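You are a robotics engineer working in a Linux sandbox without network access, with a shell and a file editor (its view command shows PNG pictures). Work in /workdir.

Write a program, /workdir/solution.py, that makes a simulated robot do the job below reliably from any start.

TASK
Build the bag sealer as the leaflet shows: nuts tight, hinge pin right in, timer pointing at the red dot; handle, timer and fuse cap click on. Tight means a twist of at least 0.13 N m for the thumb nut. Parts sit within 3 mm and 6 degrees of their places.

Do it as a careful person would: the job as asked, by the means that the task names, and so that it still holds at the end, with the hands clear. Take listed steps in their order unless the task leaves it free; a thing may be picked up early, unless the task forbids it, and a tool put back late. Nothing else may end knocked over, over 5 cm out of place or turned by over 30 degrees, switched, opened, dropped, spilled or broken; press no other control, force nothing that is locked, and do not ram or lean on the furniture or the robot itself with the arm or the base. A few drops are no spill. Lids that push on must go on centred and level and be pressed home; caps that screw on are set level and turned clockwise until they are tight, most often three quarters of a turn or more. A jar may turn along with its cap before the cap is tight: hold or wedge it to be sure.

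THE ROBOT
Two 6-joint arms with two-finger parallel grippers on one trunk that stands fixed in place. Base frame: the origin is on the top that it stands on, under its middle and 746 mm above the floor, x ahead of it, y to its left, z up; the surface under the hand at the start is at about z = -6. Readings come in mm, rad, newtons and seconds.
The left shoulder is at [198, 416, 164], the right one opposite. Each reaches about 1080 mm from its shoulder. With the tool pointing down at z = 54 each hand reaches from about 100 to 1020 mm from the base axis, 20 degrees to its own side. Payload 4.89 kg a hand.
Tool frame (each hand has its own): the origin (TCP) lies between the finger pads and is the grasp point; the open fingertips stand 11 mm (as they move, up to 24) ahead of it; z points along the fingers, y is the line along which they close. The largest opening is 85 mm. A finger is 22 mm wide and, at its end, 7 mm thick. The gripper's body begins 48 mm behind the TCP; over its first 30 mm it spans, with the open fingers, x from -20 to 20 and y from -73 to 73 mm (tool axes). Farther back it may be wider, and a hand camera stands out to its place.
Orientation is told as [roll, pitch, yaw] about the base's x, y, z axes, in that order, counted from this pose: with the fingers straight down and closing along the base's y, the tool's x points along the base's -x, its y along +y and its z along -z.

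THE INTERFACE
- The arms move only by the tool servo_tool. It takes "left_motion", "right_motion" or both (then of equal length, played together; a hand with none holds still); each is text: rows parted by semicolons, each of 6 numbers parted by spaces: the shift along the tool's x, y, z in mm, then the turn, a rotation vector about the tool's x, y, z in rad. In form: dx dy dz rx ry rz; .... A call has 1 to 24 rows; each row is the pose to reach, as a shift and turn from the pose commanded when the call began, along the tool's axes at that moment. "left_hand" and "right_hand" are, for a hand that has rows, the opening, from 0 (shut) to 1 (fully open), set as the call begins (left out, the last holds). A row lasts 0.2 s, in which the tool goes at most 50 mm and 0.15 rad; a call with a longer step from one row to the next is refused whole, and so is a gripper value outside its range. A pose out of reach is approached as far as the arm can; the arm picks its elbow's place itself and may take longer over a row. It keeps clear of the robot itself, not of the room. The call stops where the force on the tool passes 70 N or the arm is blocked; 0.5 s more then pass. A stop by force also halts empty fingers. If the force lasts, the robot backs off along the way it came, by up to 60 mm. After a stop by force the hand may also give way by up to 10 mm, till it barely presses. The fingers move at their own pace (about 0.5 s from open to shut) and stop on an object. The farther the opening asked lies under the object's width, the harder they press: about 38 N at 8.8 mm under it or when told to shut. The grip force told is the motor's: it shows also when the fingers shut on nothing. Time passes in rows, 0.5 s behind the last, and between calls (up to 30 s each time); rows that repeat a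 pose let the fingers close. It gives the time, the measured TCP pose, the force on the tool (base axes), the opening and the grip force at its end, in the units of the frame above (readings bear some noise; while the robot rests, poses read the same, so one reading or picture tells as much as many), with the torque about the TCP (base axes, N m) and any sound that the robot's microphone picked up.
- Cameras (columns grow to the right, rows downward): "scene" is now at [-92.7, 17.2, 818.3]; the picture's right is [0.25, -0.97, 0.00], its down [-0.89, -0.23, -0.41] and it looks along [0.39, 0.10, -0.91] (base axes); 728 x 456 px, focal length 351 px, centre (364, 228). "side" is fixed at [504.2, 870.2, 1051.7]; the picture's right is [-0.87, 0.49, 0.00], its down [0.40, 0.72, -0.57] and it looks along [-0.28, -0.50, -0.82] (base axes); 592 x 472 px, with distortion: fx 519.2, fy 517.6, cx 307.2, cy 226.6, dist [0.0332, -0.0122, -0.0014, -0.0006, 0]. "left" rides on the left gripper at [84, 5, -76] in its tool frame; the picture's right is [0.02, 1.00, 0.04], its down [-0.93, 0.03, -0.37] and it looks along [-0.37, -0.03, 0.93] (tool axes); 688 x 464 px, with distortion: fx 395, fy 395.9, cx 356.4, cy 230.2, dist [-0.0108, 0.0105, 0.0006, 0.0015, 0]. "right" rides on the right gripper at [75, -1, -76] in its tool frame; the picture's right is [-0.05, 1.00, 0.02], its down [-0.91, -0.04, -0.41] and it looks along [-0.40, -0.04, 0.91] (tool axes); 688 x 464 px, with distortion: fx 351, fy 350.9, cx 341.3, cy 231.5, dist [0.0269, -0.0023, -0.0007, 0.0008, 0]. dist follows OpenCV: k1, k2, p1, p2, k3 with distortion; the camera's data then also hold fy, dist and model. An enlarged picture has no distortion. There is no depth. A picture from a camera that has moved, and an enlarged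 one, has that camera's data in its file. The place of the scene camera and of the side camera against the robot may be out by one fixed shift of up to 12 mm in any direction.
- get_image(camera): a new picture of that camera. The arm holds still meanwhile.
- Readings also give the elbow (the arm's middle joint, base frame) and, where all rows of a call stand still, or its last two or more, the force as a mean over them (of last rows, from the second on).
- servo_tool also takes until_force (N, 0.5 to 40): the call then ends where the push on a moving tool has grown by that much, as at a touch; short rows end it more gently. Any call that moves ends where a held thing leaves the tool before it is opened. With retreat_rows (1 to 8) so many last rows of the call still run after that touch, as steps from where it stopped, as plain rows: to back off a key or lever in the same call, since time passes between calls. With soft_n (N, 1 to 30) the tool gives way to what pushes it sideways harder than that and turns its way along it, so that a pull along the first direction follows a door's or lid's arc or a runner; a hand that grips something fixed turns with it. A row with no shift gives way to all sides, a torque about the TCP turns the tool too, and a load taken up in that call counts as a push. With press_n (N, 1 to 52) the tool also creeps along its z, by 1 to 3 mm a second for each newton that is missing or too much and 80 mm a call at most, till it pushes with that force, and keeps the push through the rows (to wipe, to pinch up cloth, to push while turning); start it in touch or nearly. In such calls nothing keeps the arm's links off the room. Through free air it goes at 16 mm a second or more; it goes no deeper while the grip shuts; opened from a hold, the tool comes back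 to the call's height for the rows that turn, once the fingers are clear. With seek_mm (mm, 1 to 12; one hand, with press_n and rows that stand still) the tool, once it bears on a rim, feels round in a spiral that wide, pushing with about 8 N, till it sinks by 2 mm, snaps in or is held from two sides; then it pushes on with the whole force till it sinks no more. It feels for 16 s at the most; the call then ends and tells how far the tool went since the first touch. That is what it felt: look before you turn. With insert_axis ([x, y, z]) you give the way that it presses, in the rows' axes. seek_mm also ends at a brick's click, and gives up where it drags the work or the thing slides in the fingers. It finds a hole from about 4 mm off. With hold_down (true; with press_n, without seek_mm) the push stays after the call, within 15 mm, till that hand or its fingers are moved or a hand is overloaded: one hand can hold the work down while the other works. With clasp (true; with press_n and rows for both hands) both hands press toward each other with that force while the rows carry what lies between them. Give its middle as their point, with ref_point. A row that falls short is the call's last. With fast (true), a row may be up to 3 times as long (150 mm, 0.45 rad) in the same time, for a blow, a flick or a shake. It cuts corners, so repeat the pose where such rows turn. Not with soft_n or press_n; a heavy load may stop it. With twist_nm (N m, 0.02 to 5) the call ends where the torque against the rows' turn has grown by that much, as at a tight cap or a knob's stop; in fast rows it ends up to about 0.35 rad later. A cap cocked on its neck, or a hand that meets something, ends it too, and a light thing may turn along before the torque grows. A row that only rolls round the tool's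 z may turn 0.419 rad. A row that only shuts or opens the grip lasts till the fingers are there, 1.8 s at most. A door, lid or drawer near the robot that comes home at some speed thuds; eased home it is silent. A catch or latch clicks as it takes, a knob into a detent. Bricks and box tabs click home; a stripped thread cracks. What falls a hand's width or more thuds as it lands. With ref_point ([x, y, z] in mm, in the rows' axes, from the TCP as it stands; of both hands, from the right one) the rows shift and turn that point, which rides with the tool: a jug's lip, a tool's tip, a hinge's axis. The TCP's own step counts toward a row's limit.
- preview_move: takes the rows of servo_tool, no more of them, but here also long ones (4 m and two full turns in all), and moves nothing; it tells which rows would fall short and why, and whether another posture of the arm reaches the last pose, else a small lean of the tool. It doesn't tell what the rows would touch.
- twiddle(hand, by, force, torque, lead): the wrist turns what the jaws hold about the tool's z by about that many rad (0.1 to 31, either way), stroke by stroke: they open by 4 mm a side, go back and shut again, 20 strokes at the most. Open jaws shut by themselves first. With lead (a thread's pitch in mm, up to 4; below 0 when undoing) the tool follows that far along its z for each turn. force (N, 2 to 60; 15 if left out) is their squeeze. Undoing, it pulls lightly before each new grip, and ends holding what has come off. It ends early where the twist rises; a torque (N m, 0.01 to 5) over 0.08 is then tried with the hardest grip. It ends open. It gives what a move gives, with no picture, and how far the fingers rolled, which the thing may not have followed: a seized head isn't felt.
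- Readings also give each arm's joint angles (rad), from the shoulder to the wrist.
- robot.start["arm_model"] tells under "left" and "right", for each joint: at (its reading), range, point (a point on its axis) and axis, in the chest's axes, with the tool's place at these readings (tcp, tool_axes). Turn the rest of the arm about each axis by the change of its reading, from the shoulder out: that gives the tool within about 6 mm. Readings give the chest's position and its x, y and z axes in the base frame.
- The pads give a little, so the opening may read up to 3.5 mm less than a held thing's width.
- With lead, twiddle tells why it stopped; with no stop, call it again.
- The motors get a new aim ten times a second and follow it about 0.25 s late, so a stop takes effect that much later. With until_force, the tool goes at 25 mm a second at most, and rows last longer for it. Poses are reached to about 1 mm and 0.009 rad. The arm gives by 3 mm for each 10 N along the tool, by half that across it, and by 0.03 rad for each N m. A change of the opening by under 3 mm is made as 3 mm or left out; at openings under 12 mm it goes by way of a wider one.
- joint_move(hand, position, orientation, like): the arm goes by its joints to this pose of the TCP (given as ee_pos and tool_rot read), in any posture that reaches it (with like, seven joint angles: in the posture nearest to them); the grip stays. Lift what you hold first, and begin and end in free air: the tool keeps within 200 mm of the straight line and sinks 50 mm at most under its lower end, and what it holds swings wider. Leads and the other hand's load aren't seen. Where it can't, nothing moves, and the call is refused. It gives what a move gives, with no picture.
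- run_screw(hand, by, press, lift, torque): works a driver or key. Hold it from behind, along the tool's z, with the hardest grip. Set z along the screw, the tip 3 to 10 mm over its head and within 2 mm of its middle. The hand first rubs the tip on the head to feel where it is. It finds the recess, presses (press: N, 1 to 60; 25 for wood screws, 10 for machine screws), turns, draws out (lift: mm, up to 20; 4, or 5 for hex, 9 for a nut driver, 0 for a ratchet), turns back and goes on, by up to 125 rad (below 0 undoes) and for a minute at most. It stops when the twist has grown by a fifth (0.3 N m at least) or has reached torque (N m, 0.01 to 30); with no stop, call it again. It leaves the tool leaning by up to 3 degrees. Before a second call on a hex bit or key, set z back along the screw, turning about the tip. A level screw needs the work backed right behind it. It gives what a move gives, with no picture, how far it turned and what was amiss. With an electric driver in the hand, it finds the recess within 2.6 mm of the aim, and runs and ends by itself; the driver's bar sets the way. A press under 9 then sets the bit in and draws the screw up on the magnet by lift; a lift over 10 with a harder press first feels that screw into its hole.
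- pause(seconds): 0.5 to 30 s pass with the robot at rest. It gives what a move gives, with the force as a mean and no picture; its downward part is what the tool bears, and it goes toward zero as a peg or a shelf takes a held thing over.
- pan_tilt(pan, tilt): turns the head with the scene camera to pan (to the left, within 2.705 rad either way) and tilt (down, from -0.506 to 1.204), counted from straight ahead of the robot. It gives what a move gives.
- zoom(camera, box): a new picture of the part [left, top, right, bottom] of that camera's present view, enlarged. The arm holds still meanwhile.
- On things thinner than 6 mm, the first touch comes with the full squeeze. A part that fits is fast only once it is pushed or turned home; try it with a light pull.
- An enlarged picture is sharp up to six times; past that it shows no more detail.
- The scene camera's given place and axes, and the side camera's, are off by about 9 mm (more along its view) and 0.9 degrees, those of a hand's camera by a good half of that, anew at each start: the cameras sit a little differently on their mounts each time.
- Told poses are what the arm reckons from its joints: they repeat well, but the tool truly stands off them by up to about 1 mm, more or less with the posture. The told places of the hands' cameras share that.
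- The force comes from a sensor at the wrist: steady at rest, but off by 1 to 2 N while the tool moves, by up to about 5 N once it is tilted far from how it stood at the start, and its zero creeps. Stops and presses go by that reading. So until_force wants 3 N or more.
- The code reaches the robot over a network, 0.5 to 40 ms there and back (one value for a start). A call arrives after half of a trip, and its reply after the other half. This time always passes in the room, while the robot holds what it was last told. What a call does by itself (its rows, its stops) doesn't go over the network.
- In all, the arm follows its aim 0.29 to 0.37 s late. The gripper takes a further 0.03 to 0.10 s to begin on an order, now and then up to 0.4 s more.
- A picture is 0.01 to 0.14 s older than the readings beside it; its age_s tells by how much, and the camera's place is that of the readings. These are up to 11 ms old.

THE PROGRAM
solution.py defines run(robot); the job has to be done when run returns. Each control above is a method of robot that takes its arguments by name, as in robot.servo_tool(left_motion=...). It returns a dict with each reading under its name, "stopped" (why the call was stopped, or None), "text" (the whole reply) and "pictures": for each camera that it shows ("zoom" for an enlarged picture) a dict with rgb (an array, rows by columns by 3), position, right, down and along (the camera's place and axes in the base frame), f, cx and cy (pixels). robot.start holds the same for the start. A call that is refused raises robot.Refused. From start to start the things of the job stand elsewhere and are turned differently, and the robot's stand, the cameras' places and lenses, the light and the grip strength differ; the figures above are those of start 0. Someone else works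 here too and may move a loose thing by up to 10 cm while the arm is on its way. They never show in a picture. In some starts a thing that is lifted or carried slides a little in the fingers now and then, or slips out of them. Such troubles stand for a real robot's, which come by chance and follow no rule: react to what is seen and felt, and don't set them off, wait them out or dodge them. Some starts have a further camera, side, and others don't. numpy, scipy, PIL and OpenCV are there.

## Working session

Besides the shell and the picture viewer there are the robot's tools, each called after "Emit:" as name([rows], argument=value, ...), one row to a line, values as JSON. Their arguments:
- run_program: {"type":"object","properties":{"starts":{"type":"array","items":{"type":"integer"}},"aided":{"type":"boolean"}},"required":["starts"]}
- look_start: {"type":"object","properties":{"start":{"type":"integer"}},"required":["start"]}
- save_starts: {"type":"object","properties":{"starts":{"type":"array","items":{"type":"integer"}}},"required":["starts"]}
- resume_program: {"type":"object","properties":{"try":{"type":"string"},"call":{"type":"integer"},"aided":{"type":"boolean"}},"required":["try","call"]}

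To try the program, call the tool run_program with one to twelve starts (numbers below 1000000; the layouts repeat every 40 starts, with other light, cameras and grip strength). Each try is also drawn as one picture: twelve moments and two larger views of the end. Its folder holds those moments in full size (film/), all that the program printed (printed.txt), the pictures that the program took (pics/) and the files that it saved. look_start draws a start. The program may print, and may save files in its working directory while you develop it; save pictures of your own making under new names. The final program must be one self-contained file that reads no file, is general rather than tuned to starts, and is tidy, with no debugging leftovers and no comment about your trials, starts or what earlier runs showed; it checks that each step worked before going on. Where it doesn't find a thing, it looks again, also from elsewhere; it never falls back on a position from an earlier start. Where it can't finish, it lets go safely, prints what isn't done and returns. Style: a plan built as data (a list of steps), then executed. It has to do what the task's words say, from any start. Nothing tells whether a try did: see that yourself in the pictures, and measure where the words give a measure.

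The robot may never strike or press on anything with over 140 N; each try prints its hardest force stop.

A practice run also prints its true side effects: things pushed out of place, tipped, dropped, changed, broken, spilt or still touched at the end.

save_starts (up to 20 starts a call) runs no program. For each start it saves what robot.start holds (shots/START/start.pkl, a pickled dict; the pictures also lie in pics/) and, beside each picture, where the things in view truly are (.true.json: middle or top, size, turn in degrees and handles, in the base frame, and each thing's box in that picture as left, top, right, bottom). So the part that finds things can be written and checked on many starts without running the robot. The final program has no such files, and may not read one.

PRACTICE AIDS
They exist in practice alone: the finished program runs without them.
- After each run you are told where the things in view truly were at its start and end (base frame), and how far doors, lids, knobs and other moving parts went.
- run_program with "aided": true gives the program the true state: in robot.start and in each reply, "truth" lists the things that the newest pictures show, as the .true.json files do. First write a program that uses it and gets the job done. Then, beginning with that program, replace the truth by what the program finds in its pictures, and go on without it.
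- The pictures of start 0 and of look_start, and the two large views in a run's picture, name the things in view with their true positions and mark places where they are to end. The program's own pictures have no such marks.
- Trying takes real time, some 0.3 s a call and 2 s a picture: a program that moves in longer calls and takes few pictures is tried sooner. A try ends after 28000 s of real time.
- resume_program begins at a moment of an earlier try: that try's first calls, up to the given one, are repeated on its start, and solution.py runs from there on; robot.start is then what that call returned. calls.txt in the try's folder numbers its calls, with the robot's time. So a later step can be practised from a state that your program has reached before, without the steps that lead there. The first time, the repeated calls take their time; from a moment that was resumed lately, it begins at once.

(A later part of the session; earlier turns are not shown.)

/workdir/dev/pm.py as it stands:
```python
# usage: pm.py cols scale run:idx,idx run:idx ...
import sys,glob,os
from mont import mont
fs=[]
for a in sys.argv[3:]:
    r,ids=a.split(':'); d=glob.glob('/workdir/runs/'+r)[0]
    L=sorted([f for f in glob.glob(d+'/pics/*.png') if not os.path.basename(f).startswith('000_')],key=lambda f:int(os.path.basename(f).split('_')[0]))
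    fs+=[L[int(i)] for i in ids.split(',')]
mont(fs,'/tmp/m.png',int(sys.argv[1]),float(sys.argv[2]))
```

```bash
cd /workdir; cat src/k_fit.py src/l_secure.py src/y_plan.py
```

```text
# ---------------------------------------------------------------- watching the work with both cameras

def watch(bench, hand, kind, pose, poses):
    """Put the other hand's camera where it sees the part at this pose from another side than the working hand's."""
    rig, watcher = bench.rig, OTHER[hand]
    needed, foci = rig.sweep(hand, [rig.pose(hand), *poses]), apply(pose, kind.foci)
    points = (foci[:, None] + circle(3 * EZ, EZ, 9, 6)[0]).reshape(-1, 3)
    blinds, bulk = [(finger_shape(rig.gap(hand), 0), poses[0]), (bench.shape, bench.body)], rig.bulk(hand, joints_for(hand, poses[0]))
    centre, own_eye = foci.mean(0), place_of(poses[0] @ rig.mount(hand))
    options = []
    for view in [rig.pose(watcher)] + [rig.aimed(watcher, centre, distance, yaw, pitch) for distance in (230, 300, 400)
                                       for yaw in np.arange(16) * PI / 8 for pitch in (-0.3, -0.55, -0.75)]:
        joints, eye = joints_for(watcher, view), place_of(view @ rig.mount(watcher))
        if joints is not None:
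            seen = rig.frames(watcher, view, points) & in_sight(eye, points, blinds + [(finger_shape(FULL_GAP, 4), view)], bulk)
            spread = norm(np.cross(*unit(np.array([eye - centre, own_eye - centre]) @ pose[:3, :3] * (kind.round, 1, 1))))
            effort = np.abs(joints - rig.joints(watcher)).max()
            cost = norm(eye - centre) / 1500 + 0.04 * effort + 0.05 * (effort > 0.02) + 0.4 * max(joints[0] - 0.55, 0)
            options.append((seen.mean() ** 1.5 * min(spread, 0.85) - cost, view))
    for _, view in sorted(options, key=lambda option: -option[0]):
        if rig.ease(watcher, [view]) > 12 and ball_gap(rig.balls(watcher, joints_for(watcher, view)), needed) > 32:
            clear, way, _ = rig.route(watcher, view, needed, 15)
            if clear >= 0:
                rig.follow(watcher, way, FULL_GAP, settle=1)
                return
    rig.make_way(watcher, needed)


def both_views(bench, hand, part):
    """Close-ups of a part on or over the body by both cameras, which the body itself brings into agreement."""
    rig, views = bench.rig, []
    bench.body[2, 3] = bench.height
    for eye, slack in ((OTHER[hand], (3, 3, 1, 0.002, 0.002, 0.008)), (hand, (0.6, 0.6, 0.25, 0, 0, 0.0007))):
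        if not rig.frames(eye, rig.pose(eye), apply(bench.pose(part), [part.kind.shape.middle, *part.kind.foci])).any():
            continue
        own = close_ups(bench, eye, part.kind, bench.pose(part), 12) + [rig.look(eye, bench.on_body(LANDMARKS), 30)]
        fit = fit_edges(bench.shape, bench.body, own, slack, (3, 1.5, 0.8, 0.5, 0.35), 1.0, bench.things()[1:])
        log("  body", eye, fit.score, fit.count, offset(bench.body, fit.pose) * (1, 1, 1, 57, 57, 57))  # DEV
        if fit.score < (0.45 if fit.count > 500 else 0.33) and fit.count > 100:
            bench.body = find_body(bench, OTHER[hand])
            bench.refresh()
            raise Trouble("the body no longer stands where it stood")
        if eye == hand:
            bench.body = fit.pose
        else:
            moved, play = offset(bench.body, fit.pose) * (1, 1, 0, 0, 0, 1), np.array([0.8, 0.8, 0, 0, 0, 0.0025])
            bench.body = nudged(bench.body, moved - np.clip(moved, -play, play))
        for view in own:
            view.pose = bench.body @ inverse(fit.pose) @ view.pose
        views += own
    return views


def follow_base(bench, base, views):
    """Note how the fitted part that is to take another has shifted within its play."""
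    pose = bench.pose(base)
    fit = fit_edges(base.kind.shape, pose, views, (1, 2, 1, 0, 0.004, 0.008), (3, 1.5, 0.8, 0.5, 0.35), 1.0,
                    bench.things(but=base), pose[:3, :3])
    log("  base", fit.score, fit.count, offset(pose, fit.pose) * (1, 1, 1, 57, 57, 57))  # DEV
    if fit.score > 0.45:
        bench.put(base, fit.pose)


def measure(bench, part, step, guesses=()):
    """See where the part is, in the fingers or on the body: near where it was or a guess has it. Tells whether it shows."""
    kind, views = part.kind, both_views(bench, part.hand, part)
    if step.on:
        follow_base(bench, bench.base(step), views)
    pose, tool, blinds = bench.pose(part), bench.rig.pose(part.hand), bench.things(but=part)
    fit = fit_held(kind, [pose, *guesses], tool, views, blinds)
    if kind.round and views and norm(views[0].eye - views[-1].eye) < 20:      # one camera alone does not tell the distance
        ray = unit(apply(pose, kind.shape.middle) - views[0].eye)
        fit.pose = shift(*-(offset(pose, fit.pose)[:3] @ ray) * ray) @ fit.pose
    axes = tool[:3, :3]  # DEV
    log("  part", fit.score, fit.weakest, fit.count, np.r_[offset(pose, fit.pose)[:3] @ axes, 57 * offset(pose, fit.pose)[3:] @ axes], fit.sag)  # DEV
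    if fit.score > 0.35:
        part.sag = fit.sag
        bench.put(part, oriented(kind, fit.pose, views, blinds))
    return fit.score > 0.35


def nearest_twin(kind, pose):
    return max(kind.twins, key=lambda twin: np.trace(inverse(twin) @ pose))


def misfit(bench, part, step):
    """How the part stands off its seat: how far sideways and how high at the worst of its foci, and by what turn."""
    local = inverse(bench.seat(step)) @ bench.pose(part)
    twin = nearest_twin(part.kind, local)
    shifts = apply(local, sagged(part.kind.foci, part.sag)) - apply(twin, part.kind.foci)
    angles = turn_of(local @ inverse(twin)) * (1, 1, not part.kind.spins)
    log("  misfit", shifts.ravel(), np.degrees(angles))  # DEV
    return norm(shifts[:, :2]).max(), shifts[:, 2].max(), angles


def inspect(bench, part, step, proud=1.3):
    """Look how a part that has been let go sits; if it seems askew or more than so much proud, look anew from elsewhere."""
    rig, seat, pose = bench.rig, bench.seat(step), bench.pose(part)
    middle = apply(pose, part.kind.shape.middle)
    over = (middle - apply(seat, part.kind.shape.middle)) @ seat[:3, 2]
    guesses = [seat @ nearest_twin(part.kind, inverse(seat) @ pose)]
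    guesses += [shift(*-sunk * seat[:3, 2]) @ pose for sunk in np.arange(over - 4, 2, -4)]
    if part.hand and rig.gap(part.hand) > 5 and norm(place_of(rig.pose(part.hand)) - middle) < 100 and (
            measure(bench, part, step, guesses)):
        aside, high, angles = misfit(bench, part, step)
        if aside < 2 and high < proud and norm(angles) < 0.06:
            return aside, high, angles
    part.hand = look_down(bench, middle, 200 if part.kind.round else 260)
    watch(bench, part.hand, part.kind, pose, [rig.pose(part.hand)])
    if not measure(bench, part, step, [pose, *guesses]):
        bench.forget(part)
        raise Trouble("it does not show where it should be")
    return misfit(bench, part, step)


# ---------------------------------------------------------------- setting a part in

FINE, FINE_ROUND = (0.22, 0.22, 0.6, 0.003, 0.003, 0.0018), (0.25, 0.25, 0.35, 0.006, 0.006, 0.006)
OVER_ALL = 112.0        # a height that clears all of the body


def set_in(bench, part, step, twin):
    """Carry the held part to its seat, line it up by sight, lower it till it bears or the fingers must stop, and let go."""
    rig, hand, kind = bench.rig, part.carrier, part.kind
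    part.hand = hand

    def seated(height):
        return bench.seat(step) @ shift(z=height) @ twin

    def tool(height):
        return seated(height) @ inverse(part.local)

    def height():
        return (place_of(rig.pose(hand)) - place_of(tool(0))) @ axis

    def lower(goal):
        return rig.push(hand, (goal - height()) * axis, 5) if height() > goal + 0.7 else 0.0

    def sight():
        expected = tool(0)
        if not measure(bench, part, step):
            raise Trouble("it does not show in the fingers")
        if norm(offset(expected, tool(0))[3:]) > 0.12:
            raise Trouble("it has swung in the fingers")

    entry, axis = step.entry * bench.scale, bench.seat(step)[:3, 2]
    hover = entry + step.margin
    rig.travel(hand, raised(tool(hover), max(bench.on_body(OVER_ALL * EZ)[2] - seated(hover)[2, 3], 20)), then=[tool(0)], settle=0)
    watch(bench, hand, kind, seated(hover), [tool(hover), tool(0), raised(tool(0), 70)])
    sight()
    rig.move(hand, tool(hover + max(part.sag, 0)), stride=12, settle=1)
    sight()
    short = seating(bench, step, hand, part.local, rig.gap(hand), twins=[twin])[2]
    if short is None:
        raise Trouble("it has slid in the fingers")
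    short, hover = np.clip(short - 1, 0, step.safe * bench.scale), hover + max(part.sag, 0)
    rig.land(hand, tool(hover), place_of(seated(hover)), FINE_ROUND if kind.round else FINE)
    if kind.shape.limp:
        lower(entry + part.sag - 2)
        rig.wiggle(hand, -2 * axis)
    if lower(short) > 2.5 and height() > step.bears + 2.5:
        log("STUCK", step.name, height())  # DEV
        rig.wiggle(hand, -1.2 * axis)
        if lower(short) > 2.5 and height() > step.bears + 2.5:
            stuck = height()
            if rig.push(hand, 5 * axis, 9, 1.0) < 2:       # else it is caught, as a nut by its thread
                rig.move(hand, tool(hover + 2), stride=8)
                raise Trouble(f"it bears {stuck:.0f} mm short of its seat")
    log("SET IN", step.name, "short", short, "height", height())  # DEV
    if step.push:
        rig.bear(hand, -axis, step.push, lambda: rig.clicks > 0 or height() < short + 1)
        log("PUSHED", height(), rig.clicks)  # DEV
    if step.slide:
        rig.push(hand, step.slide * bench.body[:3, 0], 4, 1.2)
    let_go(bench, part, "body")


def deliver(bench, part, step):
    """Seat the held part; if its grip does not allow that or has failed twice, pass it on or lay it down."""
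    rig, hand = bench.rig, part.carrier
    part.tries += 1
    if part.tries <= 3:
        twin = seating(bench, step, hand, part.local, rig.gap(hand))[1]
        if twin is not None:
            return set_in(bench, part, step, twin)
        places = [place for place in EXCHANGES if rig.dice.random() * part.tries < 1]
        _, pose, choice = handing(bench, step, hand, part.local, rig.gap(hand), places=places)
        log("handing", None if pose is None else (place_of(pose), yaw_of(pose), choice.cost))  # DEV
        if choice:
            giving = pose @ inverse(part.local)
            rig.travel(hand, giving, then=[giving @ shift(z=-70)])
            return pick(bench, part, choice)
    set_down(bench, part, step)
# ---------------------------------------------------------------- making a part fast

def reach(bench, part, poses, gap, turns=(0,)):
    """Bring a hand to 25 mm over the handiest of these tool poses, from which it must be free to make the turns."""
    rig, things = bench.rig, bench.things(but=part)
    options = []
    for hand, pose in itertools.product(HANDS, poses):
        work = [pose @ turn(angle * EZ) for angle in turns]
        cost = posture_cost(rig, hand, work) + crowding_cost(clearance(apply(raised(pose, 1), hand_points(gap)), things))
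        if cost < np.inf:
            options.append((cost + 3 * np.abs(joints_for(hand, pose) - rig.joints(hand)).max() + 4 * (hand != part.hand), hand, work))
    if not options:
        raise Trouble("neither hand can get at it on the body")
    _, part.hand, work = min(options, key=lambda option: option[0])
    here, over = rig.pose(part.hand), raised(work[0], 25)
    if norm(offset(here, over) * (1, 1, 0, 60, 60, 20)) < 15:
        rig.make_way(OTHER[part.hand], rig.sweep(part.hand, [over, *work]))
        rig.move(part.hand, over, gap, settle=2)
    else:
        rig.travel(part.hand, over, gap, then=work)
    return work[0]


def press(bench, part, point, force, done=lambda height: False):
    """Press straight down on the point with shut fingers; tells how high over it they bear."""
    rig = bench.rig
    pose = reach(bench, part, [tool_pose(point + tip_depth(0) * EZ, yaw_of(bench.body) + yaw) for yaw in np.arange(12) * PI / 6], 0)

    def height():
        return rig.pose(part.hand)[2, 3] - pose[2, 3]

    rig.land(part.hand, raised(pose, 25), point, (0.4, 0.4, 2, 0.01, 0.01, 0.1))
    rig.push(part.hand, -28 * EZ, 6, 3.0)
    rig.bear(part.hand, -EZ, force, lambda: height() < -3 or done(height()))
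    borne = height()
    log("PRESS", force, borne, rig.clicks)  # DEV
    rig.move(part.hand, raised(pose, 32), stride=16)
    return borne


def require(bench, part, holds, complaint):
    """A part that does not sit as it should counts as loose again, to be taken off and set anew."""
    if not holds:
        bench.put(part, bench.pose(part), "table")
        raise Trouble(complaint)


def bed(bench, part, step):
    """See that a long part lies flat in its place; where there is doubt, press its ends down and feel their height."""
    aside, high, _ = inspect(bench, part, step)
    if aside > 2 or high > 1.3 or part.kind.shape.limp:
        require(bench, part, aside < 6, f"it lies {aside:.0f} mm beside its place")
        ends = apply(bench.seat(step), bench.scale * np.array(step.top) * [(1, 1, 1), (-1, 1, 1)])
        high = max(press(bench, part, end, 10) for end in ends)
        require(bench, part, high < 1.6, f"an end stands {high:.1f} mm high")
        aside, high, _ = inspect(bench, part, step)
        require(bench, part, aside < 3 and (high < 3 or not part.kind.shape.limp), f"it lies {aside:.1f} mm aside and {high:.1f} mm high")


def screw(bench, part, step):
    """Run the nut down its stud till the twist tells that it is tight."""
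    rig, width = bench.rig, part.kind.grasps[0].width
    aside, high, _ = inspect(bench, part, step, step.bears + 2)
    require(bench, part, aside < 2.5 and high < step.bears + 3, "it does not sit on its stud")
    place = apply(bench.seat(step), (0, 0, 4.2 + tip_depth(width)))
    pose = reach(bench, part, [tool_pose(place, yaw) for yaw in np.arange(24) * PI / 12], opened(width, 10), np.linspace(0, 2.7, 7))
    for _ in range(8):
        rolled = rig.joints(part.hand)[5] - joints_for(part.hand, pose)[5]
        if abs(rolled) > 2.5:
            rig.move(part.hand, pose @ mirrored(part.hand, turn(rolled / 2 * EZ)))
        rig.land(part.hand, pose, place_of(bench.seat(step)), (0.35, 0.35, 0.6, 0.006, 0.006, 0.1))
        reply = rig.call("twiddle", hand=part.hand, by=10.4, force=20, torque=NUT_TORQUE, lead=0.8)
        rig.aims[part.hand] = rig.pose(part.hand)
        log("TW", reply["stopped"], rig.joints(part.hand)[5])  # DEV
        if reply["stopped"] or "\nstopped" in reply["text"]:
            break
    rig.grip(part.hand, opened(width, 12))
    rig.move(part.hand, raised(rig.aims[part.hand], 35), stride=12)
    high = inspect(bench, part, step)[1]
    if "torque asked" not in reply["text"] or high > 2:
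        raise Trouble(f"it is not tight, and stands {high:.1f} mm high")


def sink(bench, part, step):
    """Press the fuse down into its holder."""
    aside, high, angles = inspect(bench, part, step, step.bears + 2)
    require(bench, part, aside < 2.5 and norm(angles) < 0.2, "it does not stand in its holder")
    top = apply(bench.seat(step), bench.scale * np.array(step.top))
    for force in (36, 48, 56):
        high = press(bench, part, top, force, lambda height: height < 0.5)
        bench.put(part, raised(bench.seat(step), high))
        if high < 1.5:
            return
    log("FUSE HIGH", high)  # DEV


def click(bench, part, step):
    """Press the part on till it clicks."""
    rig = bench.rig
    aside, high, angles = inspect(bench, part, step, step.bears + 2)
    if rig.clicks <= 0 or high > 1.5:
        require(bench, part, aside < 2.5 and norm(angles[:2]) < 0.2 and abs(angles[2]) < 0.06, "it is not set on straight")
        top = apply(bench.seat(step), bench.scale * np.array(step.top))
        press(bench, part, top, 60, lambda height: rig.clicks > 0 and height < 1.2)
        aside, high, angles = inspect(bench, part, step)
    if rig.clicks <= 0 or high > 2:
        raise Trouble(f"it has not clicked on, and stands {high:.1f} mm high")
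    require(bench, part, aside < 2.5 and norm(angles) < 0.09, "it has clicked on askew")


def drive(bench, part, step):
    """Push the pin right in with the side of the shut fingers."""
    rig = bench.rig
    aside, out, _ = inspect(bench, part, step, step.safe)
    require(bench, part, aside < 3, "it does not stick in its hole")
    if out > 0.8:
        seat = bench.seat(step)
        place = apply(seat, bench.scale * np.array(step.top) + (0, 0, 11 + out + 5)) + (tip_depth(0) - 7) * EZ
        yaw = np.arctan2(seat[1, 2], seat[0, 2])
        pose = reach(bench, part, [tool_pose(place, yaw), tool_pose(place, yaw + PI)], 0)
        rig.move(part.hand, pose, stride=12)
        rig.push(part.hand, -(out + 7) * seat[:3, 2], 5, 1.0)
        rig.follow(part.hand, [pose, raised(pose, 35)])
        out = inspect(bench, part, step)[1]
    if out > 1.5:
        raise Trouble(f"it stands {out:.1f} mm out")
# ---------------------------------------------------------------- the plan

NUT_TORQUE = 0.2        # N m; the task asks for 0.13 at least
MOST_MOVES = 24         # for one step


@dataclass(eq=False)
class Step:
    name: str
    seat: np.ndarray        # the part's pose on the body, or on the part named by on; it goes in against its z axis
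    secure: object          # what makes it fast and checks it, once it is let go
    top: tuple              # where it may be pressed
    entry: float            # at this height over its seat it first meets what takes it
    safe: float             # up to this height it may be let go
    bears: float = 0.0      # at this height it stops unless it is pushed or turned
    margin: float = 4.0     # how far over the entry it is lined up
    push: float = 0.0       # N with which it is pushed on while in the fingers
    slide: float = 0.0      # how far it is slid along the body, up to a stop
    on: str = None


PLAN = [
    Step("insulating bar", shift(-24, 20, 51), bed, (80, 0, 12), entry=7, safe=6.3, margin=7),
    Step("heating strip", shift(-24, 20, 63), bed, (84, 0, 1), entry=7, safe=5.8),
    Step("non-stick cover", shift(-24, 20, 58), bed, (72, 0, 7), entry=17, safe=8, margin=5),
    *[Step("clamp strip", shift(-24, y, 59), bed, (54, 0, 6), entry=16, safe=13) for y in (-5, 45)],
    *[Step("thumb nut", shift(x, y, 65), screw, (0, 0, 12), entry=10, safe=7, bears=5) for x, y in STUDS],
    Step("ceramic fuse", shift(-127, -44, 58), sink, (0, 0, 32), entry=17, safe=12, bears=15, push=22),
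    Step("fuse cap", shift(-127, -44, 70), click, (0, 0, 24), entry=20, safe=10, bears=9, margin=10, push=18),
    Step("timer knob", level((-24, -39, 59), PI), click, (0, 0, 17), entry=11.2, safe=7, bears=1.5),
    Step("pressure arm", shift(-4.3, 20, 66), bed, (85, 0, 32), entry=36, safe=4, slide=3),
    Step("hinge pin", frame((125, 41.5, 87), EZ, -EY), drive, (0, 0, 52), entry=38, safe=12),
    Step("arm handle", shift(-111.5, 0, 32), click, (0, 0, 32), entry=12, safe=7, bears=1, push=18, on="pressure arm"),
]


def follow_body(bench):
    """See whether the body has been shifted."""
    pose = find_body(bench, look_down(bench, place_of(bench.body)))
    log("follow body", offset(bench.body, pose) * (1, 1, 1, 57, 57, 57))  # DEV
    if norm(offset(bench.body, pose) * (1, 1, 0, 0, 0, 140)) > 3:
        bench.body = pose
        bench.refresh()


def find(bench, step):
    """A loose part of the step's kind. One that has fallen right into its place counts as set in."""
    if bench.missing(step.name):
        follow_body(bench)
        search(bench, [step.name])
    if not bench.loose(step.name):
        corners = apply(bench.seat(step), bench.kinds[step.name].shape.corners)
        examine(bench, step.name, level((*corners.mean(0)[:2], corners[:, 2].min()), yaw_of(bench.body)))
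    if not bench.loose(step.name):
        raise Trouble("it was not found")
    part = min(bench.loose(step.name), key=lambda part: misfit(bench, part, step)[0])
    aside, high, angles = misfit(bench, part, step)
    if aside < 3 and high < step.safe + 1 and norm(angles) < 0.1:
        bench.put(part, bench.pose(part), "body")
    return part


def note_losses(bench):
    for hand in HANDS:
        if bench.held(hand) and not bench.rig.holds(hand):
            bench.forget(bench.held(hand))


def recover(bench, troubles):
    """Note what has been lost from the fingers; when troubles keep coming, begin afresh from waiting postures."""
    note_losses(bench)
    for hand in HANDS * (troubles > 1):
        with suppress(Trouble):
            bench.rig.withdraw(hand)
        note_losses(bench)


def carry_out(bench, step):
    """Do whatever the state of the step's part calls for next, till it is fast; tells whether that was reached."""
    part, troubles = None, []
    bench.rig.clicks = 0
    for _ in range(MOST_MOVES):
        try:
            stray = next((held for held in map(bench.held, HANDS) if held and held is not part), None)
            if stray:
                set_down(bench, stray)
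            elif part not in bench.parts:
                part = find(bench, step)
            elif part.carrier == "table":
                fetch(bench, part, step)
            elif part.carrier in HANDS:
                deliver(bench, part, step)
            else:
                step.secure(bench, part, step)
                return True
        except Trouble as trouble:
            print(f"{step.name}: {trouble}")
            troubles.append(str(trouble))
            recover(bench, len(troubles))
            if troubles.count(troubles[-1]) > (6 if part in bench.parts else 2):
                break
    return False


def clear_hands(rig, bench):
    """Lay down whatever is still held, and take both hands away from the work."""
    for hand in HANDS:
        with suppress(Trouble):
            if bench and bench.held(hand):
                set_down(bench, bench.held(hand))
        with suppress(Trouble):
            rig.withdraw(hand)


def run(robot):
    rig, bench, steps = Rig(robot), None, list(PLAN)
    try:
        TAG[0] = "cal"  # DEV
        bench = set_up(rig)
        TAG[0] = "survey"; _G.update(body=bench.body.copy(), scale=bench.scale, table=rig.table, leaflet=rig.leaflet)  # DEV
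        search(bench, LOOKS)
        bench.boards.append(rig.clutter)
        log("MISSING", [n for n in LOOKS if bench.missing(n)]); _B.append(bench)  # DEV
        while steps and carry_out(bench, steps[0]):
            steps.pop(0)
    except Trouble as trouble:
        print(trouble)
    clear_hands(rig, bench)
    print("Not done: " + ", ".join(step.name for step in steps) if steps else "The bag sealer is built.")
```

```bash
cd /workdir; cat src/d_parts.py; grep -n "STEP\|step" runs/021_start310/log.txt | head -60; cd dev; python3 pm.py 2 0.9 021_start310:413,414,415,417
```

```text
# ---------------------------------------------------------------- the sealer and its parts
# All sizes are those of a 300 mm body; the pictures tell by how much the real set is smaller or larger.

DECK = 58.0
STUDS = [(-24 + x, 20 + y) for x, y in ((-70, -25), (70, 25), (70, -25), (-70, 25))]


def body_shape(rough):
    """The body; its rounded outer edges serve only for a rough fit."""
    shape = Shape().solid([(i * x, j * y, z) for x, y, z in ((150, 62, 0), (150, 62, 55.5), (147.5, 59.5, DECK))
                           for i in (-1, 1) for j in (-1, 1)])
    if rough:
        shape.rectangle((-149, 149), (-61.2, 61.2), 57).rectangle((-149.7, 149.7), (-61.8, 61.8), 1)
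    shape.rectangle((-125.65, 77.65), (11.33, 28.67), DECK)
    for x, y in STUDS:
        shape.lathe(x, y, [(2.5, DECK), (2.5, 73.2), (1.5, 75)])
    for side in (-1, 1):
        shape.lathe(side * 110 - 24, 20, [(6, DECK), (6, 63)]).lathe(side * 110 - 24, 20, [(2, 63), (2, 68), (1.2, 70)])
        cheek = ((10.5, DECK), (16.5, DECK), (16.5, 103), (13.5, 103), (10.5, 97.7))
        shape.prism((105, 144), [(20 + side * y, z) for y, z in cheek]).ring((125, 20 + side * 16.5, 87), 3.7, EY)
    shape.box((105, 119), (9.5, 30.5), (DECK, 75.8)).box((136.3, 140.3), (9.5, 30.5), (DECK, 90.7))
    shape.lathe(-24, -39, [(3, DECK), (3, 68.2), (2.2, 70.2)]).ring((-44, -39, 58.6), 3.5)
    shape.lathe(31, -44, [(5, DECK), (5, 61.2), (3, 63.3)])
    return shape.lathe(-127, -44, [(6.9, DECK), (6.9, 75)]).ring((-127, -44, 75), 3.6)


BODY, ROUGH_BODY = body_shape(False), body_shape(True)


def strip_shape():
    shape = Shape().box((-103.5, 103.5), (-2.8, 2.8), (0.3, 0.9))
    for x in (-110, 110):
        shape.lathe(x, 0, [(6.85, 0.3), (6.8, 4.7)]).ring((x, 0, 4.9), 2.55)
    return shape


def cover_shape():
    shape = Shape(limp=True).box((-98, 98), (-33, 33), (0, 0.6)).box((-98, 98), (-10.5, 10.5), (0.6, 7))
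    for x, y in itertools.product((-70, 70), (-25, 25)):
        shape.ring((x, y, 0.6), 2.95)
    return shape


def clamp_shape():
    shape = Shape().box((-94.9, 94.9), (-6.9, 6.9), (0, 6))
    for x, z in itertools.product((-70, 70), (0, 6)):
        shape.ring((x, 0, z), 3.1)
    return shape


def arm_shape():
    shape = Shape().box((-140.5, 140.5), (-9.9, 9.9), (10.1, 31.8)).box((-110, 69), (-4.6, 4.6), (0.2, 10.1))
    shape.lathe(-111.5, 0, [(3.4, 31.8), (3.4, 41.8), (2.2, 44)])
    return shape.ring((128.5, -9.9, 21), 3.5, EY).ring((128.5, 9.9, 21), 3.5, EY)


SHAPES = {
    "insulating bar": Shape().box((-100, 100), (-6.8, 6.8), (0.3, 11.7)),
    "heating strip": strip_shape(),
    "non-stick cover": cover_shape(),
    "clamp strip": clamp_shape(),
    "pressure arm": arm_shape(),
    "thumb nut": Shape().lathe(0, 0, [(8.75, 0.1), (8.75, 11.9)]).ring((0, 0, 11.9), 2.9).ring((0, 0, 0.1), 2.9),
    "ceramic fuse": Shape().lathe(0, 0, [(3.05, 0.2), (3.05, 6.4), (3.05, 25.6), (3.05, 31.8)]),
    "timer knob": Shape().lathe(0, 0, [(12.9, 0.2), (12.85, 16.4)]).ring((0, 0, 0.2), 3.4),
    "fuse cap": Shape().lathe(0, 0, [(10.35, 0.2), (10.35, 22.5)]).ring((0, 0, 0.2), 7.6),
    "hinge pin": Shape().lathe(0, 0, [(1.65, 0), (3, 3.1), (3, 38)]).lathe(0, 0, [(7, 38), (7, 51.6)]),
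    "arm handle": Shape().lathe(0, 0, [(10.95, 0.2), (10.95, 12.3)]).ring((0, 0, 0.2), 4.3)
                         .lathe(0, 0, [(10.95, 12.3), (17.95, 16.8), (17.95, 26.8), (13, 31.9)]),
}
```

View /tmp/m.png

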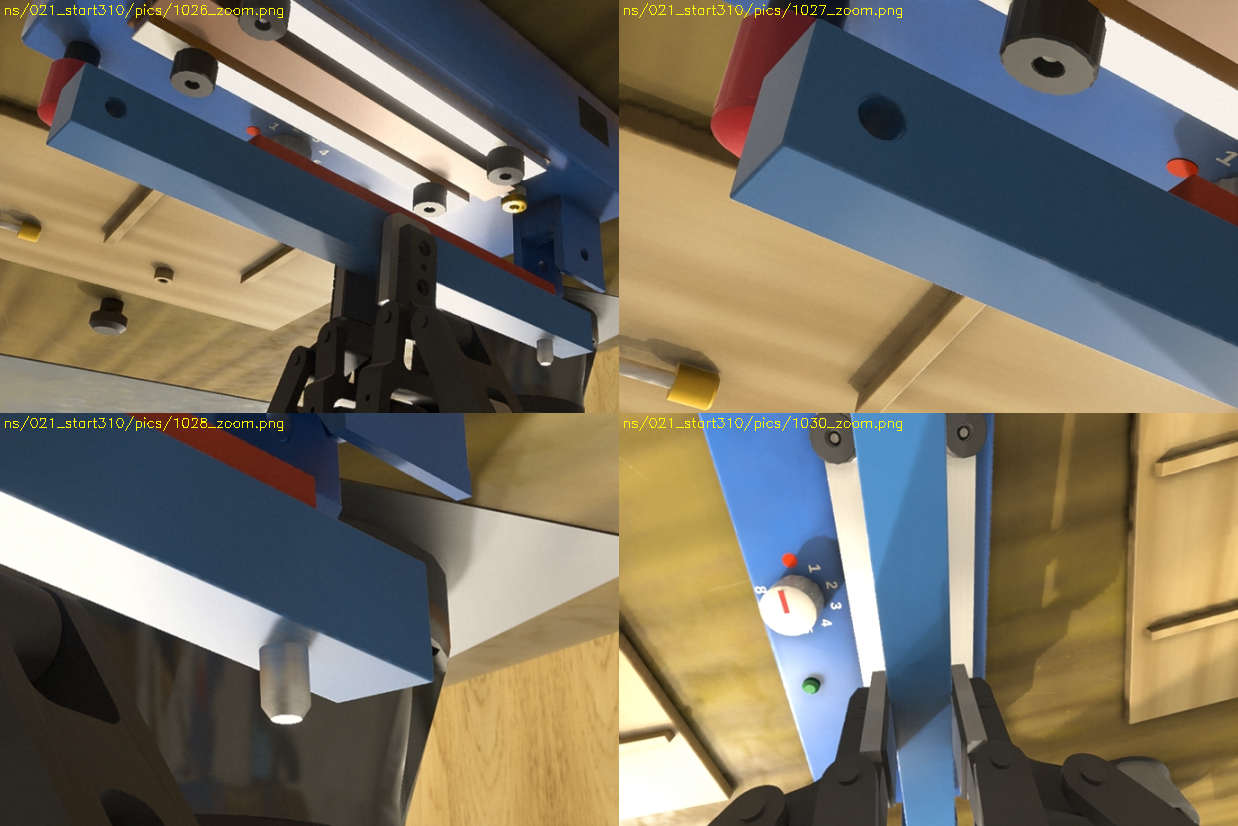

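```bash
cd /workdir; grep -n "pressure arm" runs/021_start310/log.txt | head -40; n=$(grep -n "choice pressure arm" runs/021_start310/log.txt | head -1 | cut -d: -f1); sed -n "$n,$((n+110))p" runs/021_start310/log.txt | cut -c1-230
```

```text
91:hint pressure arm 0.984 [ 153.35 -238.67    7.51]
100:EXAMINED pressure arm -> pressure arm 0.796 0.768 1816 aside 5.627 low 8.733 up [-0. -0.  1.] sag 0.0 shown False 0.47 [0.89, 0.78]
101:hint pressure arm 0.815 [ 115.29 -248.84   -0.49]
105:EXAMINED pressure arm -> pressure arm 0.345 0.033 770 aside
106:hint pressure arm 0.734 [ 209.5  -229.33    7.51]
115:EXAMINED pressure arm -> pressure arm 0.461 0.012 1816 aside 6.497 low 25.771 up [-0.   -0.08  1.  ] sag 0.0 shown False 0.47 [0.35, 0.55]
116:hint pressure arm 0.508 [  -0.95 -228.4    15.51]
117:hint pressure arm 0.487 [  95.34 -221.38   15.51]
118:hint pressure arm 0.473 [ 146.86 -330.78   -0.49]
291:hint pressure arm 0.809 [304.97  41.06  61.4 ]
303:EXAMINED pressure arm -> pressure arm 0.4 0.18 1785 aside 3.943 low 57.03 up [ 0.   -0.11  0.99] sag 0.0 shown False 0.47 [0.5, 0.34]
304:hint pressure arm 0.766 [345.69 170.28  61.4 ]
313:EXAMINED pressure arm -> pressure arm 0.146 0.082 1813 aside 4.728 low 72.233 up [0.08 1.   0.  ] sag 0.0 shown False 0.47 [0.07, 0.21]
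314:hint pressure arm 0.723 [432.55  41.1   54.4 ]
318:EXAMINED pressure arm -> pressure arm 0.072 0.066 727 aside
319:hint pressure arm 0.709 [410.19  40.59  54.4 ]
323:EXAMINED pressure arm -> pressure arm 0.084 0.068 645 aside
324:hint pressure arm 0.703 [339.86 159.05  61.4 ]
333:EXAMINED pressure arm -> pressure arm 0.411 0.094 1766 aside 6.468 low 42.404 up [0.   0.08 1.  ] sag 0.0 shown False 0.47 [0.59, 0.31]
334:hint pressure arm 0.7 [288.35  63.94  61.4 ]
338:EXAMINED pressure arm -> pressure arm 0.15 0.028 633 aside
372:hint pressure arm 0.99 [ 142.84 -241.05   -0.49]
381:EXAMINED pressure arm -> pressure arm 0.707 0.531 1851 aside 5.454 low 9.358 up [-0.  0.  1.] sag 0.0 shown True 0.47 [0.81, 0.78]
382:hint pressure arm 0.943 [ 156.89 -229.1    15.51]
383:hint pressure arm 0.818 [ 122.87 -252.06   -0.49]
384:hint pressure arm 0.498 [  98.41 -317.04   -0.49]
385:hint pressure arm 0.478 [ 120.86 -328.69    7.51]
386:hint pressure arm 0.478 [  64.63 -287.39   -0.49]
1379:======= 12 pressure arm t 1793.5 call 941 real 4000
1382:choice pressure arm 26.07 left 28 (array([-2.84,  0.  , 12.  ]), array([ 0.,  0., -1.]))
1423:STUCK pressure arm 7.323
1428:PRINT pressure arm: it bears 4 mm short of its seat
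1454:STUCK pressure arm 8.064
1459:PRINT pressure arm: it bears 4 mm short of its seat
1492:STUCK pressure arm 5.841
1497:PRINT pressure arm: it bears 3 mm short of its seat
1509:choice pressure arm 1.191 left 28 (array([-2.84,  0.  , 12.  ]), array([ 0.,  0., -1.]))
1553:STUCK pressure arm 6.28
1558:PRINT pressure arm: it bears 4 mm short of its seat
1596:STUCK pressure arm 6.229
choice pressure arm 26.07 left 28 (array([-2.84,  0.  , 12.  ]), array([ 0.,  0., -1.]))
   #942 t=1796.8 servo r n=8 p=[471.8,24.2,265.0] r=[-0.005,0.0,1.616] F=[-1.3,1.5,0.0] T=[-0.23,-0.17,-0.04] gap=85.1/0.1 
   #943 t=1802.2 servo hand=60.0 l n=24 p=[326.1,14.6,164.4] r=[-0.328,-0.14,-0.29] F=[0.3,0.4,0.2] T=[-0.09,0.02,-0.03] gap=59.9/0.0 
   #944 t=1807.5 servo hand=60.0 l n=24 p=[219.4,-126.2,145.4] r=[0.298,-0.332,-2.237] F=[0.6,0.2,0.0] T=[-0.06,0.06,-0.05] gap=59.9/0.1 
   #945 t=1810.9 servo hand=60.0 l n=14 p=[134.5,-184.8,131.1] r=[0.503,0.007,-3.121] F=[0.8,0.8,-0.1] T=[-0.15,0.08,-0.06] gap=59.9/0.1 
   pic 403 left [9, 0, 595, 395]
   pic 404 left [278, 307, 393, 384]
   #948 t=1812.6 servo l n=5 p=[151.1,-239.1,101.0] r=[0.002,0.0,-3.121] F=[-0.9,-0.1,0.1] T=[0.0,-0.15,0.02] gap=59.9/0.0 
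   pic 405 left [0, 0, 688, 464]
   pic 406 left [280, 378, 408, 464]
pick fit 0.902 0.823 0.753 1032 [ 0.14 -0.54 -0.76 -0.    0.17  0.21] z 8.597 sag 0.0
   #951 t=1814.2 servo hand=28.0 l n=1 p=[151.2,-239.9,77.7] r=[0.002,0.0,-3.121] F=[-0.6,-0.2,0.6] T=[0.02,-0.1,0.02] gap=28.1/0.1 
   #952 t=1815.2 servo l n=2 p=[151.2,-239.9,77.7] r=[0.002,0.0,-3.121] F=[-0.4,-0.3,0.5] T=[0.03,-0.08,0.01] gap=28.1/0.0 
   #953 t=1817.6 servo until_force=4.5 l n=9 p=[151.0,-240.1,45.0] r=[0.002,0.0,-3.121] F=[-0.3,0.0,0.7] T=[-0.02,-0.06,0.02] gap=28.1/0.0 
   #954 t=1819.0 servo hand=9.74 l n=3 p=[151.0,-240.2,45.1] r=[0.002,0.0,-3.112] F=[-0.3,-0.4,0.5] T=[-0.01,-0.06,0.02] gap=18.7/34.0 
   #955 t=1821.0 servo until_force=9 l n=5 p=[151.2,-239.7,81.4] r=[0.002,0.0,-3.112] F=[-0.7,0.2,-1.6] T=[-0.04,-0.11,0.0] gap=18.7/34.3 
   #956 t=1824.4 servo l n=11 p=[307.6,83.0,156.2] r=[0.0,0.0,2.73] F=[-0.8,0.0,-1.3] T=[-0.01,-0.15,0.0] gap=18.7/33.9 
   #957 t=1827.0 servo hand=85.0 r n=9 p=[357.4,-78.8,242.0] r=[-0.007,-0.75,1.969] F=[0.0,1.5,-0.9] T=[-0.03,0.02,0.05] gap=85.1/0.1 
   pic 407 right [98, 86, 486, 347]
   pic 408 right [92, 124, 276, 248]
   pic 409 right [384, 246, 511, 332]
   pic 410 right [107, 26, 481, 279]
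  body right 0.658 1740 [-0.05 -0.12  0.28 -0.01  0.03 -0.11]
   pic 411 left [0, 0, 688, 464]
   pic 412 left [0, 0, 688, 464]
  body left 0.686 274 [-0.07 -0.64  0.18  0.    0.    0.03]
  part 0.783 0.567 1998 [-0.21  0.55 -0.22 -0.11  0.04 -0.06] 0.0
   #964 t=1829.2 servo l n=3 p=[307.8,83.1,137.2] r=[0.0,0.0,2.73] F=[-0.3,-0.3,-0.7] T=[0.04,-0.07,0.01] gap=18.7/34.4 
   pic 413 right [110, 63, 485, 316]
   pic 414 right [106, 96, 278, 212]
   pic 415 right [386, 225, 508, 307]
   pic 416 right [107, 26, 482, 279]
  body right 0.558 1563 [ 0.02  0.73  0.37  0.01  0.   -0.1 ]
   pic 417 left [0, 0, 688, 464]
   pic 418 left [0, 0, 688, 464]
  body left 0.742 268 [ 0.12  0.31 -0.02  0.    0.   -0.  ]
  part 0.784 0.633 2021 [-0.05  0.28  0.44  0.   -0.13 -0.18] 0.0
   #971 t=1831.2 servo l n=2 p=[308.6,83.2,137.0] r=[0.0,0.0,2.73] F=[-0.3,-0.2,-1.1] T=[0.01,-0.06,0.02] gap=18.7/34.3 
   #972 t=1832.2 servo l n=2 p=[308.5,83.2,137.1] r=[0.0,0.0,2.733] F=[-0.2,-0.7,-1.1] T=[0.08,-0.06,0.01] gap=18.7/34.0 
   #973 t=1833.2 servo l n=2 p=[308.6,83.3,137.1] r=[0.0,0.0,2.726] F=[-0.5,-0.4,-1.1] T=[0.04,-0.1,0.01] gap=18.7/34.5 
   #974 t=1837.3 servo until_force=5 l n=19 p=[308.9,83.1,106.5] r=[-0.003,-0.004,2.726] F=[-0.1,-0.4,-1.5] T=[0.03,-0.04,0.01] gap=18.7/34.1 stopped in row 18 (left hand): the force on the tool changed by as much as was asked; th
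STUCK pressure arm 7.323
   #975 t=1839.5 servo l n=8 p=[308.3,82.9,105.5] r=[0.002,-0.002,2.724] F=[0.5,-0.1,0.4] T=[0.04,0.01,-0.02] gap=18.7/34.4 
   #976 t=1841.0 servo until_force=5 l n=4 p=[308.6,82.9,103.0] r=[0.004,-0.003,2.726] F=[-0.4,-0.4,-0.8] T=[0.05,-0.05,0.01] gap=18.7/33.9 stopped in row 4 (left hand): the force on the tool changed by as much as was asked; the c
   #977 t=1842.6 servo until_force=9 l n=5 p=[308.3,83.2,107.4] r=[-0.002,0.004,2.726] F=[0.1,-0.1,-1.9] T=[0.0,-0.01,0.01] gap=18.7/34.3 
   #978 t=1844.0 servo l n=4 p=[308.2,83.2,138.4] r=[-0.002,0.004,2.726] F=[-0.1,-0.3,-1.8] T=[0.02,-0.05,0.01] gap=18.7/33.7 
PRINT pressure arm: it bears 4 mm short of its seat
   #979 t=1845.0 servo l n=2 p=[307.9,83.2,156.7] r=[-0.002,0.004,2.726] F=[-0.2,0.1,-2.0] T=[-0.02,-0.06,0.01] gap=18.7/34.0 
   #980 t=1846.2 servo hand=85.0 r n=2 p=[357.5,-78.8,242.0] r=[-0.005,-0.749,1.967] F=[0.2,1.3,-0.6] T=[-0.04,0.03,0.06] gap=85.1/0.1 
   pic 419 right [99, 86, 486, 347]
   pic 420 right [92, 124, 276, 249]
   pic 421 right [384, 245, 512, 331]
   pic 422 right [106, 26, 481, 279]
  body right 0.648 1732 [-0.15  0.32  0.36 -0.01  0.03 -0.12]
   pic 423 left [0, 0, 688, 464]
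   pic 424 left [0, 0, 688, 464]
  body left 0.797 316 [-0.15  0.06  0.06  0.    0.    0.  ]
  part 0.786 0.605 1980 [-0.59 -0.07 -0.66 -0.11 -2.59  0.11] 0.0
   #987 t=1848.4 servo l n=3 p=[307.6,84.3,136.2] r=[0.0,0.052,2.726] F=[0.4,-0.1,-0.9] T=[0.0,0.03,0.02] gap=18.7/34.1 
   pic 425 right [109, 62, 483, 315]
   pic 426 right [105, 95, 276, 211]
   pic 427 right [385, 224, 506, 305]
   pic 428 right [107, 26, 481, 279]
  body right 0.56 1571 [ 0.08  0.32  0.38  0.01  0.   -0.09]
   pic 429 left [0, 0, 688, 464]
   pic 430 left [0, 0, 688, 464]
  body left 0.787 248 [ 0.04  0.1  -0.03  0.    0.   -0.  ]
  part 0.775 0.614 2011 [-0.32  0.02  0.28  0.11 -0.01 -0.05] 0.0
   #994 t=1850.4 servo l n=2 p=[307.6,84.3,136.3] r=[0.002,0.052,2.726] F=[0.4,0.0,-0.9] T=[-0.02,0.02,0.02] gap=18.7/34.5 
   #995 t=1851.4 servo l n=2 p=[308.1,83.6,137.1] r=[-0.001,0.051,2.731] F=[-0.3,0.0,-1.3] T=[-0.02,-0.07,0.02] gap=18.7/34.1 
   #996 t=1852.4 servo l n=2 p=[307.6,83.5,136.6] r=[-0.002,0.049,2.728] F=[0.1,-0.4,-1.3] T=[0.05,0.0,0.01] gap=18.7/33.9 
   #997 t=1856.5 servo until_force=5 l n=19 p=[308.1,83.4,107.0] r=[0.0,0.038,2.725] F=[0.1,0.1,-1.2] T=[-0.03,-0.02,0.02] gap=18.7/33.7 stopped in row 18 (left hand): the force on the tool changed by as much as was asked; the com
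STUCK pressure arm 8.064
   #998 t=1858.7 servo l n=8 p=[308.3,83.5,105.8] r=[0.0,0.045,2.724] F=[-0.4,0.4,-0.3] T=[0.06,0.08,0.01] gap=18.7/34.2 
   #999 t=1860.0 servo until_force=5 l n=4 p=[308.3,83.3,103.3] r=[-0.004,0.046,2.724] F=[0.2,-0.6,-1.1] T=[0.06,0.01,0.01] gap=18.7/34.3 stopped in row 4 (left hand): the force on the tool changed by as much as was asked; the com
   #1000 t=1861.8 servo until_force=9 l n=6 p=[308.2,83.4,108.0] r=[-0.004,0.046,2.724] F=[-0.3,-0.4,-1.5] T=[0.01,-0.06,0.03] gap=18.7/33.8 
   #1001 t=1863.2 servo l n=4 p=[307.7,84.5,138.8] r=[0.003,0.05,2.733] F=[-0.1,0.0,-1.7] T=[0.0,-0.04,0.0] gap=18.7/33.3 
PRINT pressure arm: it bears 4 mm short of its seat
   #1002 t=1868.7 servo l n=24 p=[407.0,204.9,235.0] r=[0.028,0.003,-1.749] F=[-0.2,-1.0,-1.1] T=[0.13,-0.04,0.01] gap=18.7/34.2 
   #1003 t=1874.1 servo l n=24 p=[444.6,355.7,293.8] r=[-0.003,-0.002,0.119] F=[0.1,-0.4,-1.2] T=[0.03,0.0,0.01] gap=18.7/34.4 
   #1004 t=1874.9 servo l n=1 p=[444.2,361.1,297.2] r=[-0.004,-0.002,0.202] F=[0.0,0.1,-1.5] T=[-0.03,-0.02,0.02] gap=18.7/34.2 
   #1005 t=1878.7 servo r n=16 p=[418.2,-267.6,297.4] r=[0.002,0.0,0.047] F=[-0.7,1.7,0.5] T=[-0.24,-0.07,-0.03] gap=85.1/0.0 
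   #1006 t=1884.2 servo l n=24 p=[413.6,210.0,226.1] r=[0.022,-0.003,-1.67] F=[0.3,0.5,-0.8] T=[-0.06,0.02,0.01] gap=18.7/34.1 
   #1007 t=1889.5 servo l n=24 p=[308.8,83.0,157.3] r=[0.007,0.051,2.735] F=[0.1,0.5,-1.4] T=[-0.08,-0.02,0.0] gap=18.7/33.8 
   #1008 t=1893.8 servo hand=85.0 r n=17 p=[357.0,-78.7,242.9] r=[-0.004,-0.753,1.964] F=[-0.2,1.0,-0.4] T=[-0.03,-0.03,0.02] gap=85.1/0.0 
   pic 431 right [93, 82, 487, 348]
   pic 432 right [87, 123, 271, 248]
   pic 433 right [384, 243, 512, 329]
   pic 434 right [106, 24, 481, 277]
  body right 0.657 1748 [ 0.28 -0.03  0.48 -0.01  0.03 -0.09]
   pic 435 left [0, 0, 688, 464]
   pic 436 left [0, 0, 688, 464]
  body left 0.802 246 [-0.06  0.05 -0.03  0.    0.   -0.01]
  part 0.762 0.625 1975 [-0.72 -0.58 -0.47  0.4  -2.57  0.08] 0.0
   #1015 t=1895.9 servo l n=3 p=[306.8,83.2,137.3] r=[0.007,0.096,2.728] F=[-0.1,-0.3,-1.1] T=[0.02,-0.04,0.03] gap=18.7/33.6 
   pic 437 right [108, 60, 484, 314]
   pic 438 right [104, 94, 276, 210]
   pic 439 right [386, 222, 507, 304]
   pic 440 right [106, 24, 481, 277]
  body right 0.567 1581 [ 0.35  0.03  0.45  0.02 -0.   -0.08]
   pic 441 left [0, 0, 688, 464]
   pic 442 left [0, 0, 688, 464]
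  body left 0.766 230 [ 0.1 -0.1 -0.   0.   0.   0. ]
  part 0.753 0.663 1997 [-0.02  0.19  0.03 -0.   -0.04 -0.09] 0.0
   #1022 t=1897.9 servo l n=2 p=[306.8,83.2,137.4] r=[0.007,0.096,2.728] F=[-0.2,-0.1,-1.1] T=[-0.01,-0.05,0.02] gap=18.7/34.0 
   #1023 t=1898.9 servo l n=2 p=[308.0,83.7,136.7] r=[0.007,0.096,2.728] F=[0.4,0.1,-1.0] T=[-0.05,0.04,0.02] gap=18.7/34.4 
   #1024 t=1899.9 servo l n=2 p=[306.9,83.4,136.8] r=[0.007,0.096,2.728] F=[0.6,0.3,-1.4] T=[-0.07,0.09,0.01] gap=18.7/34.2 
   #1025 t=1900.9 servo l n=2 p=[306.5,84.3,136.7] r=[0.007,0.096,2.728] F=[0.3,-0.4,-1.5] T=[0.03,0.01,0.02] gap=18.7/33.8 
   #1026 t=1901.8 servo l n=2 p=[306.9,83.7,136.7] r=[0.007,0.096,2.728] F=[0.2,-0.2,-1.6] T=[0.0,0.0,0.02] gap=18.7/33.7 
   #1027 t=1906.4 servo until_force=5 l n=20 p=[307.2,83.3,104.5] r=[0.005,0.084,2.728] F=[0.2,0.1,-1.4] T=[-0.05,0.01,0.03] gap=18.7/33.8 stopped in row 20 (left hand): the force on the tool changed by as much as was asked; the c
STUCK pressure arm 5.841
```

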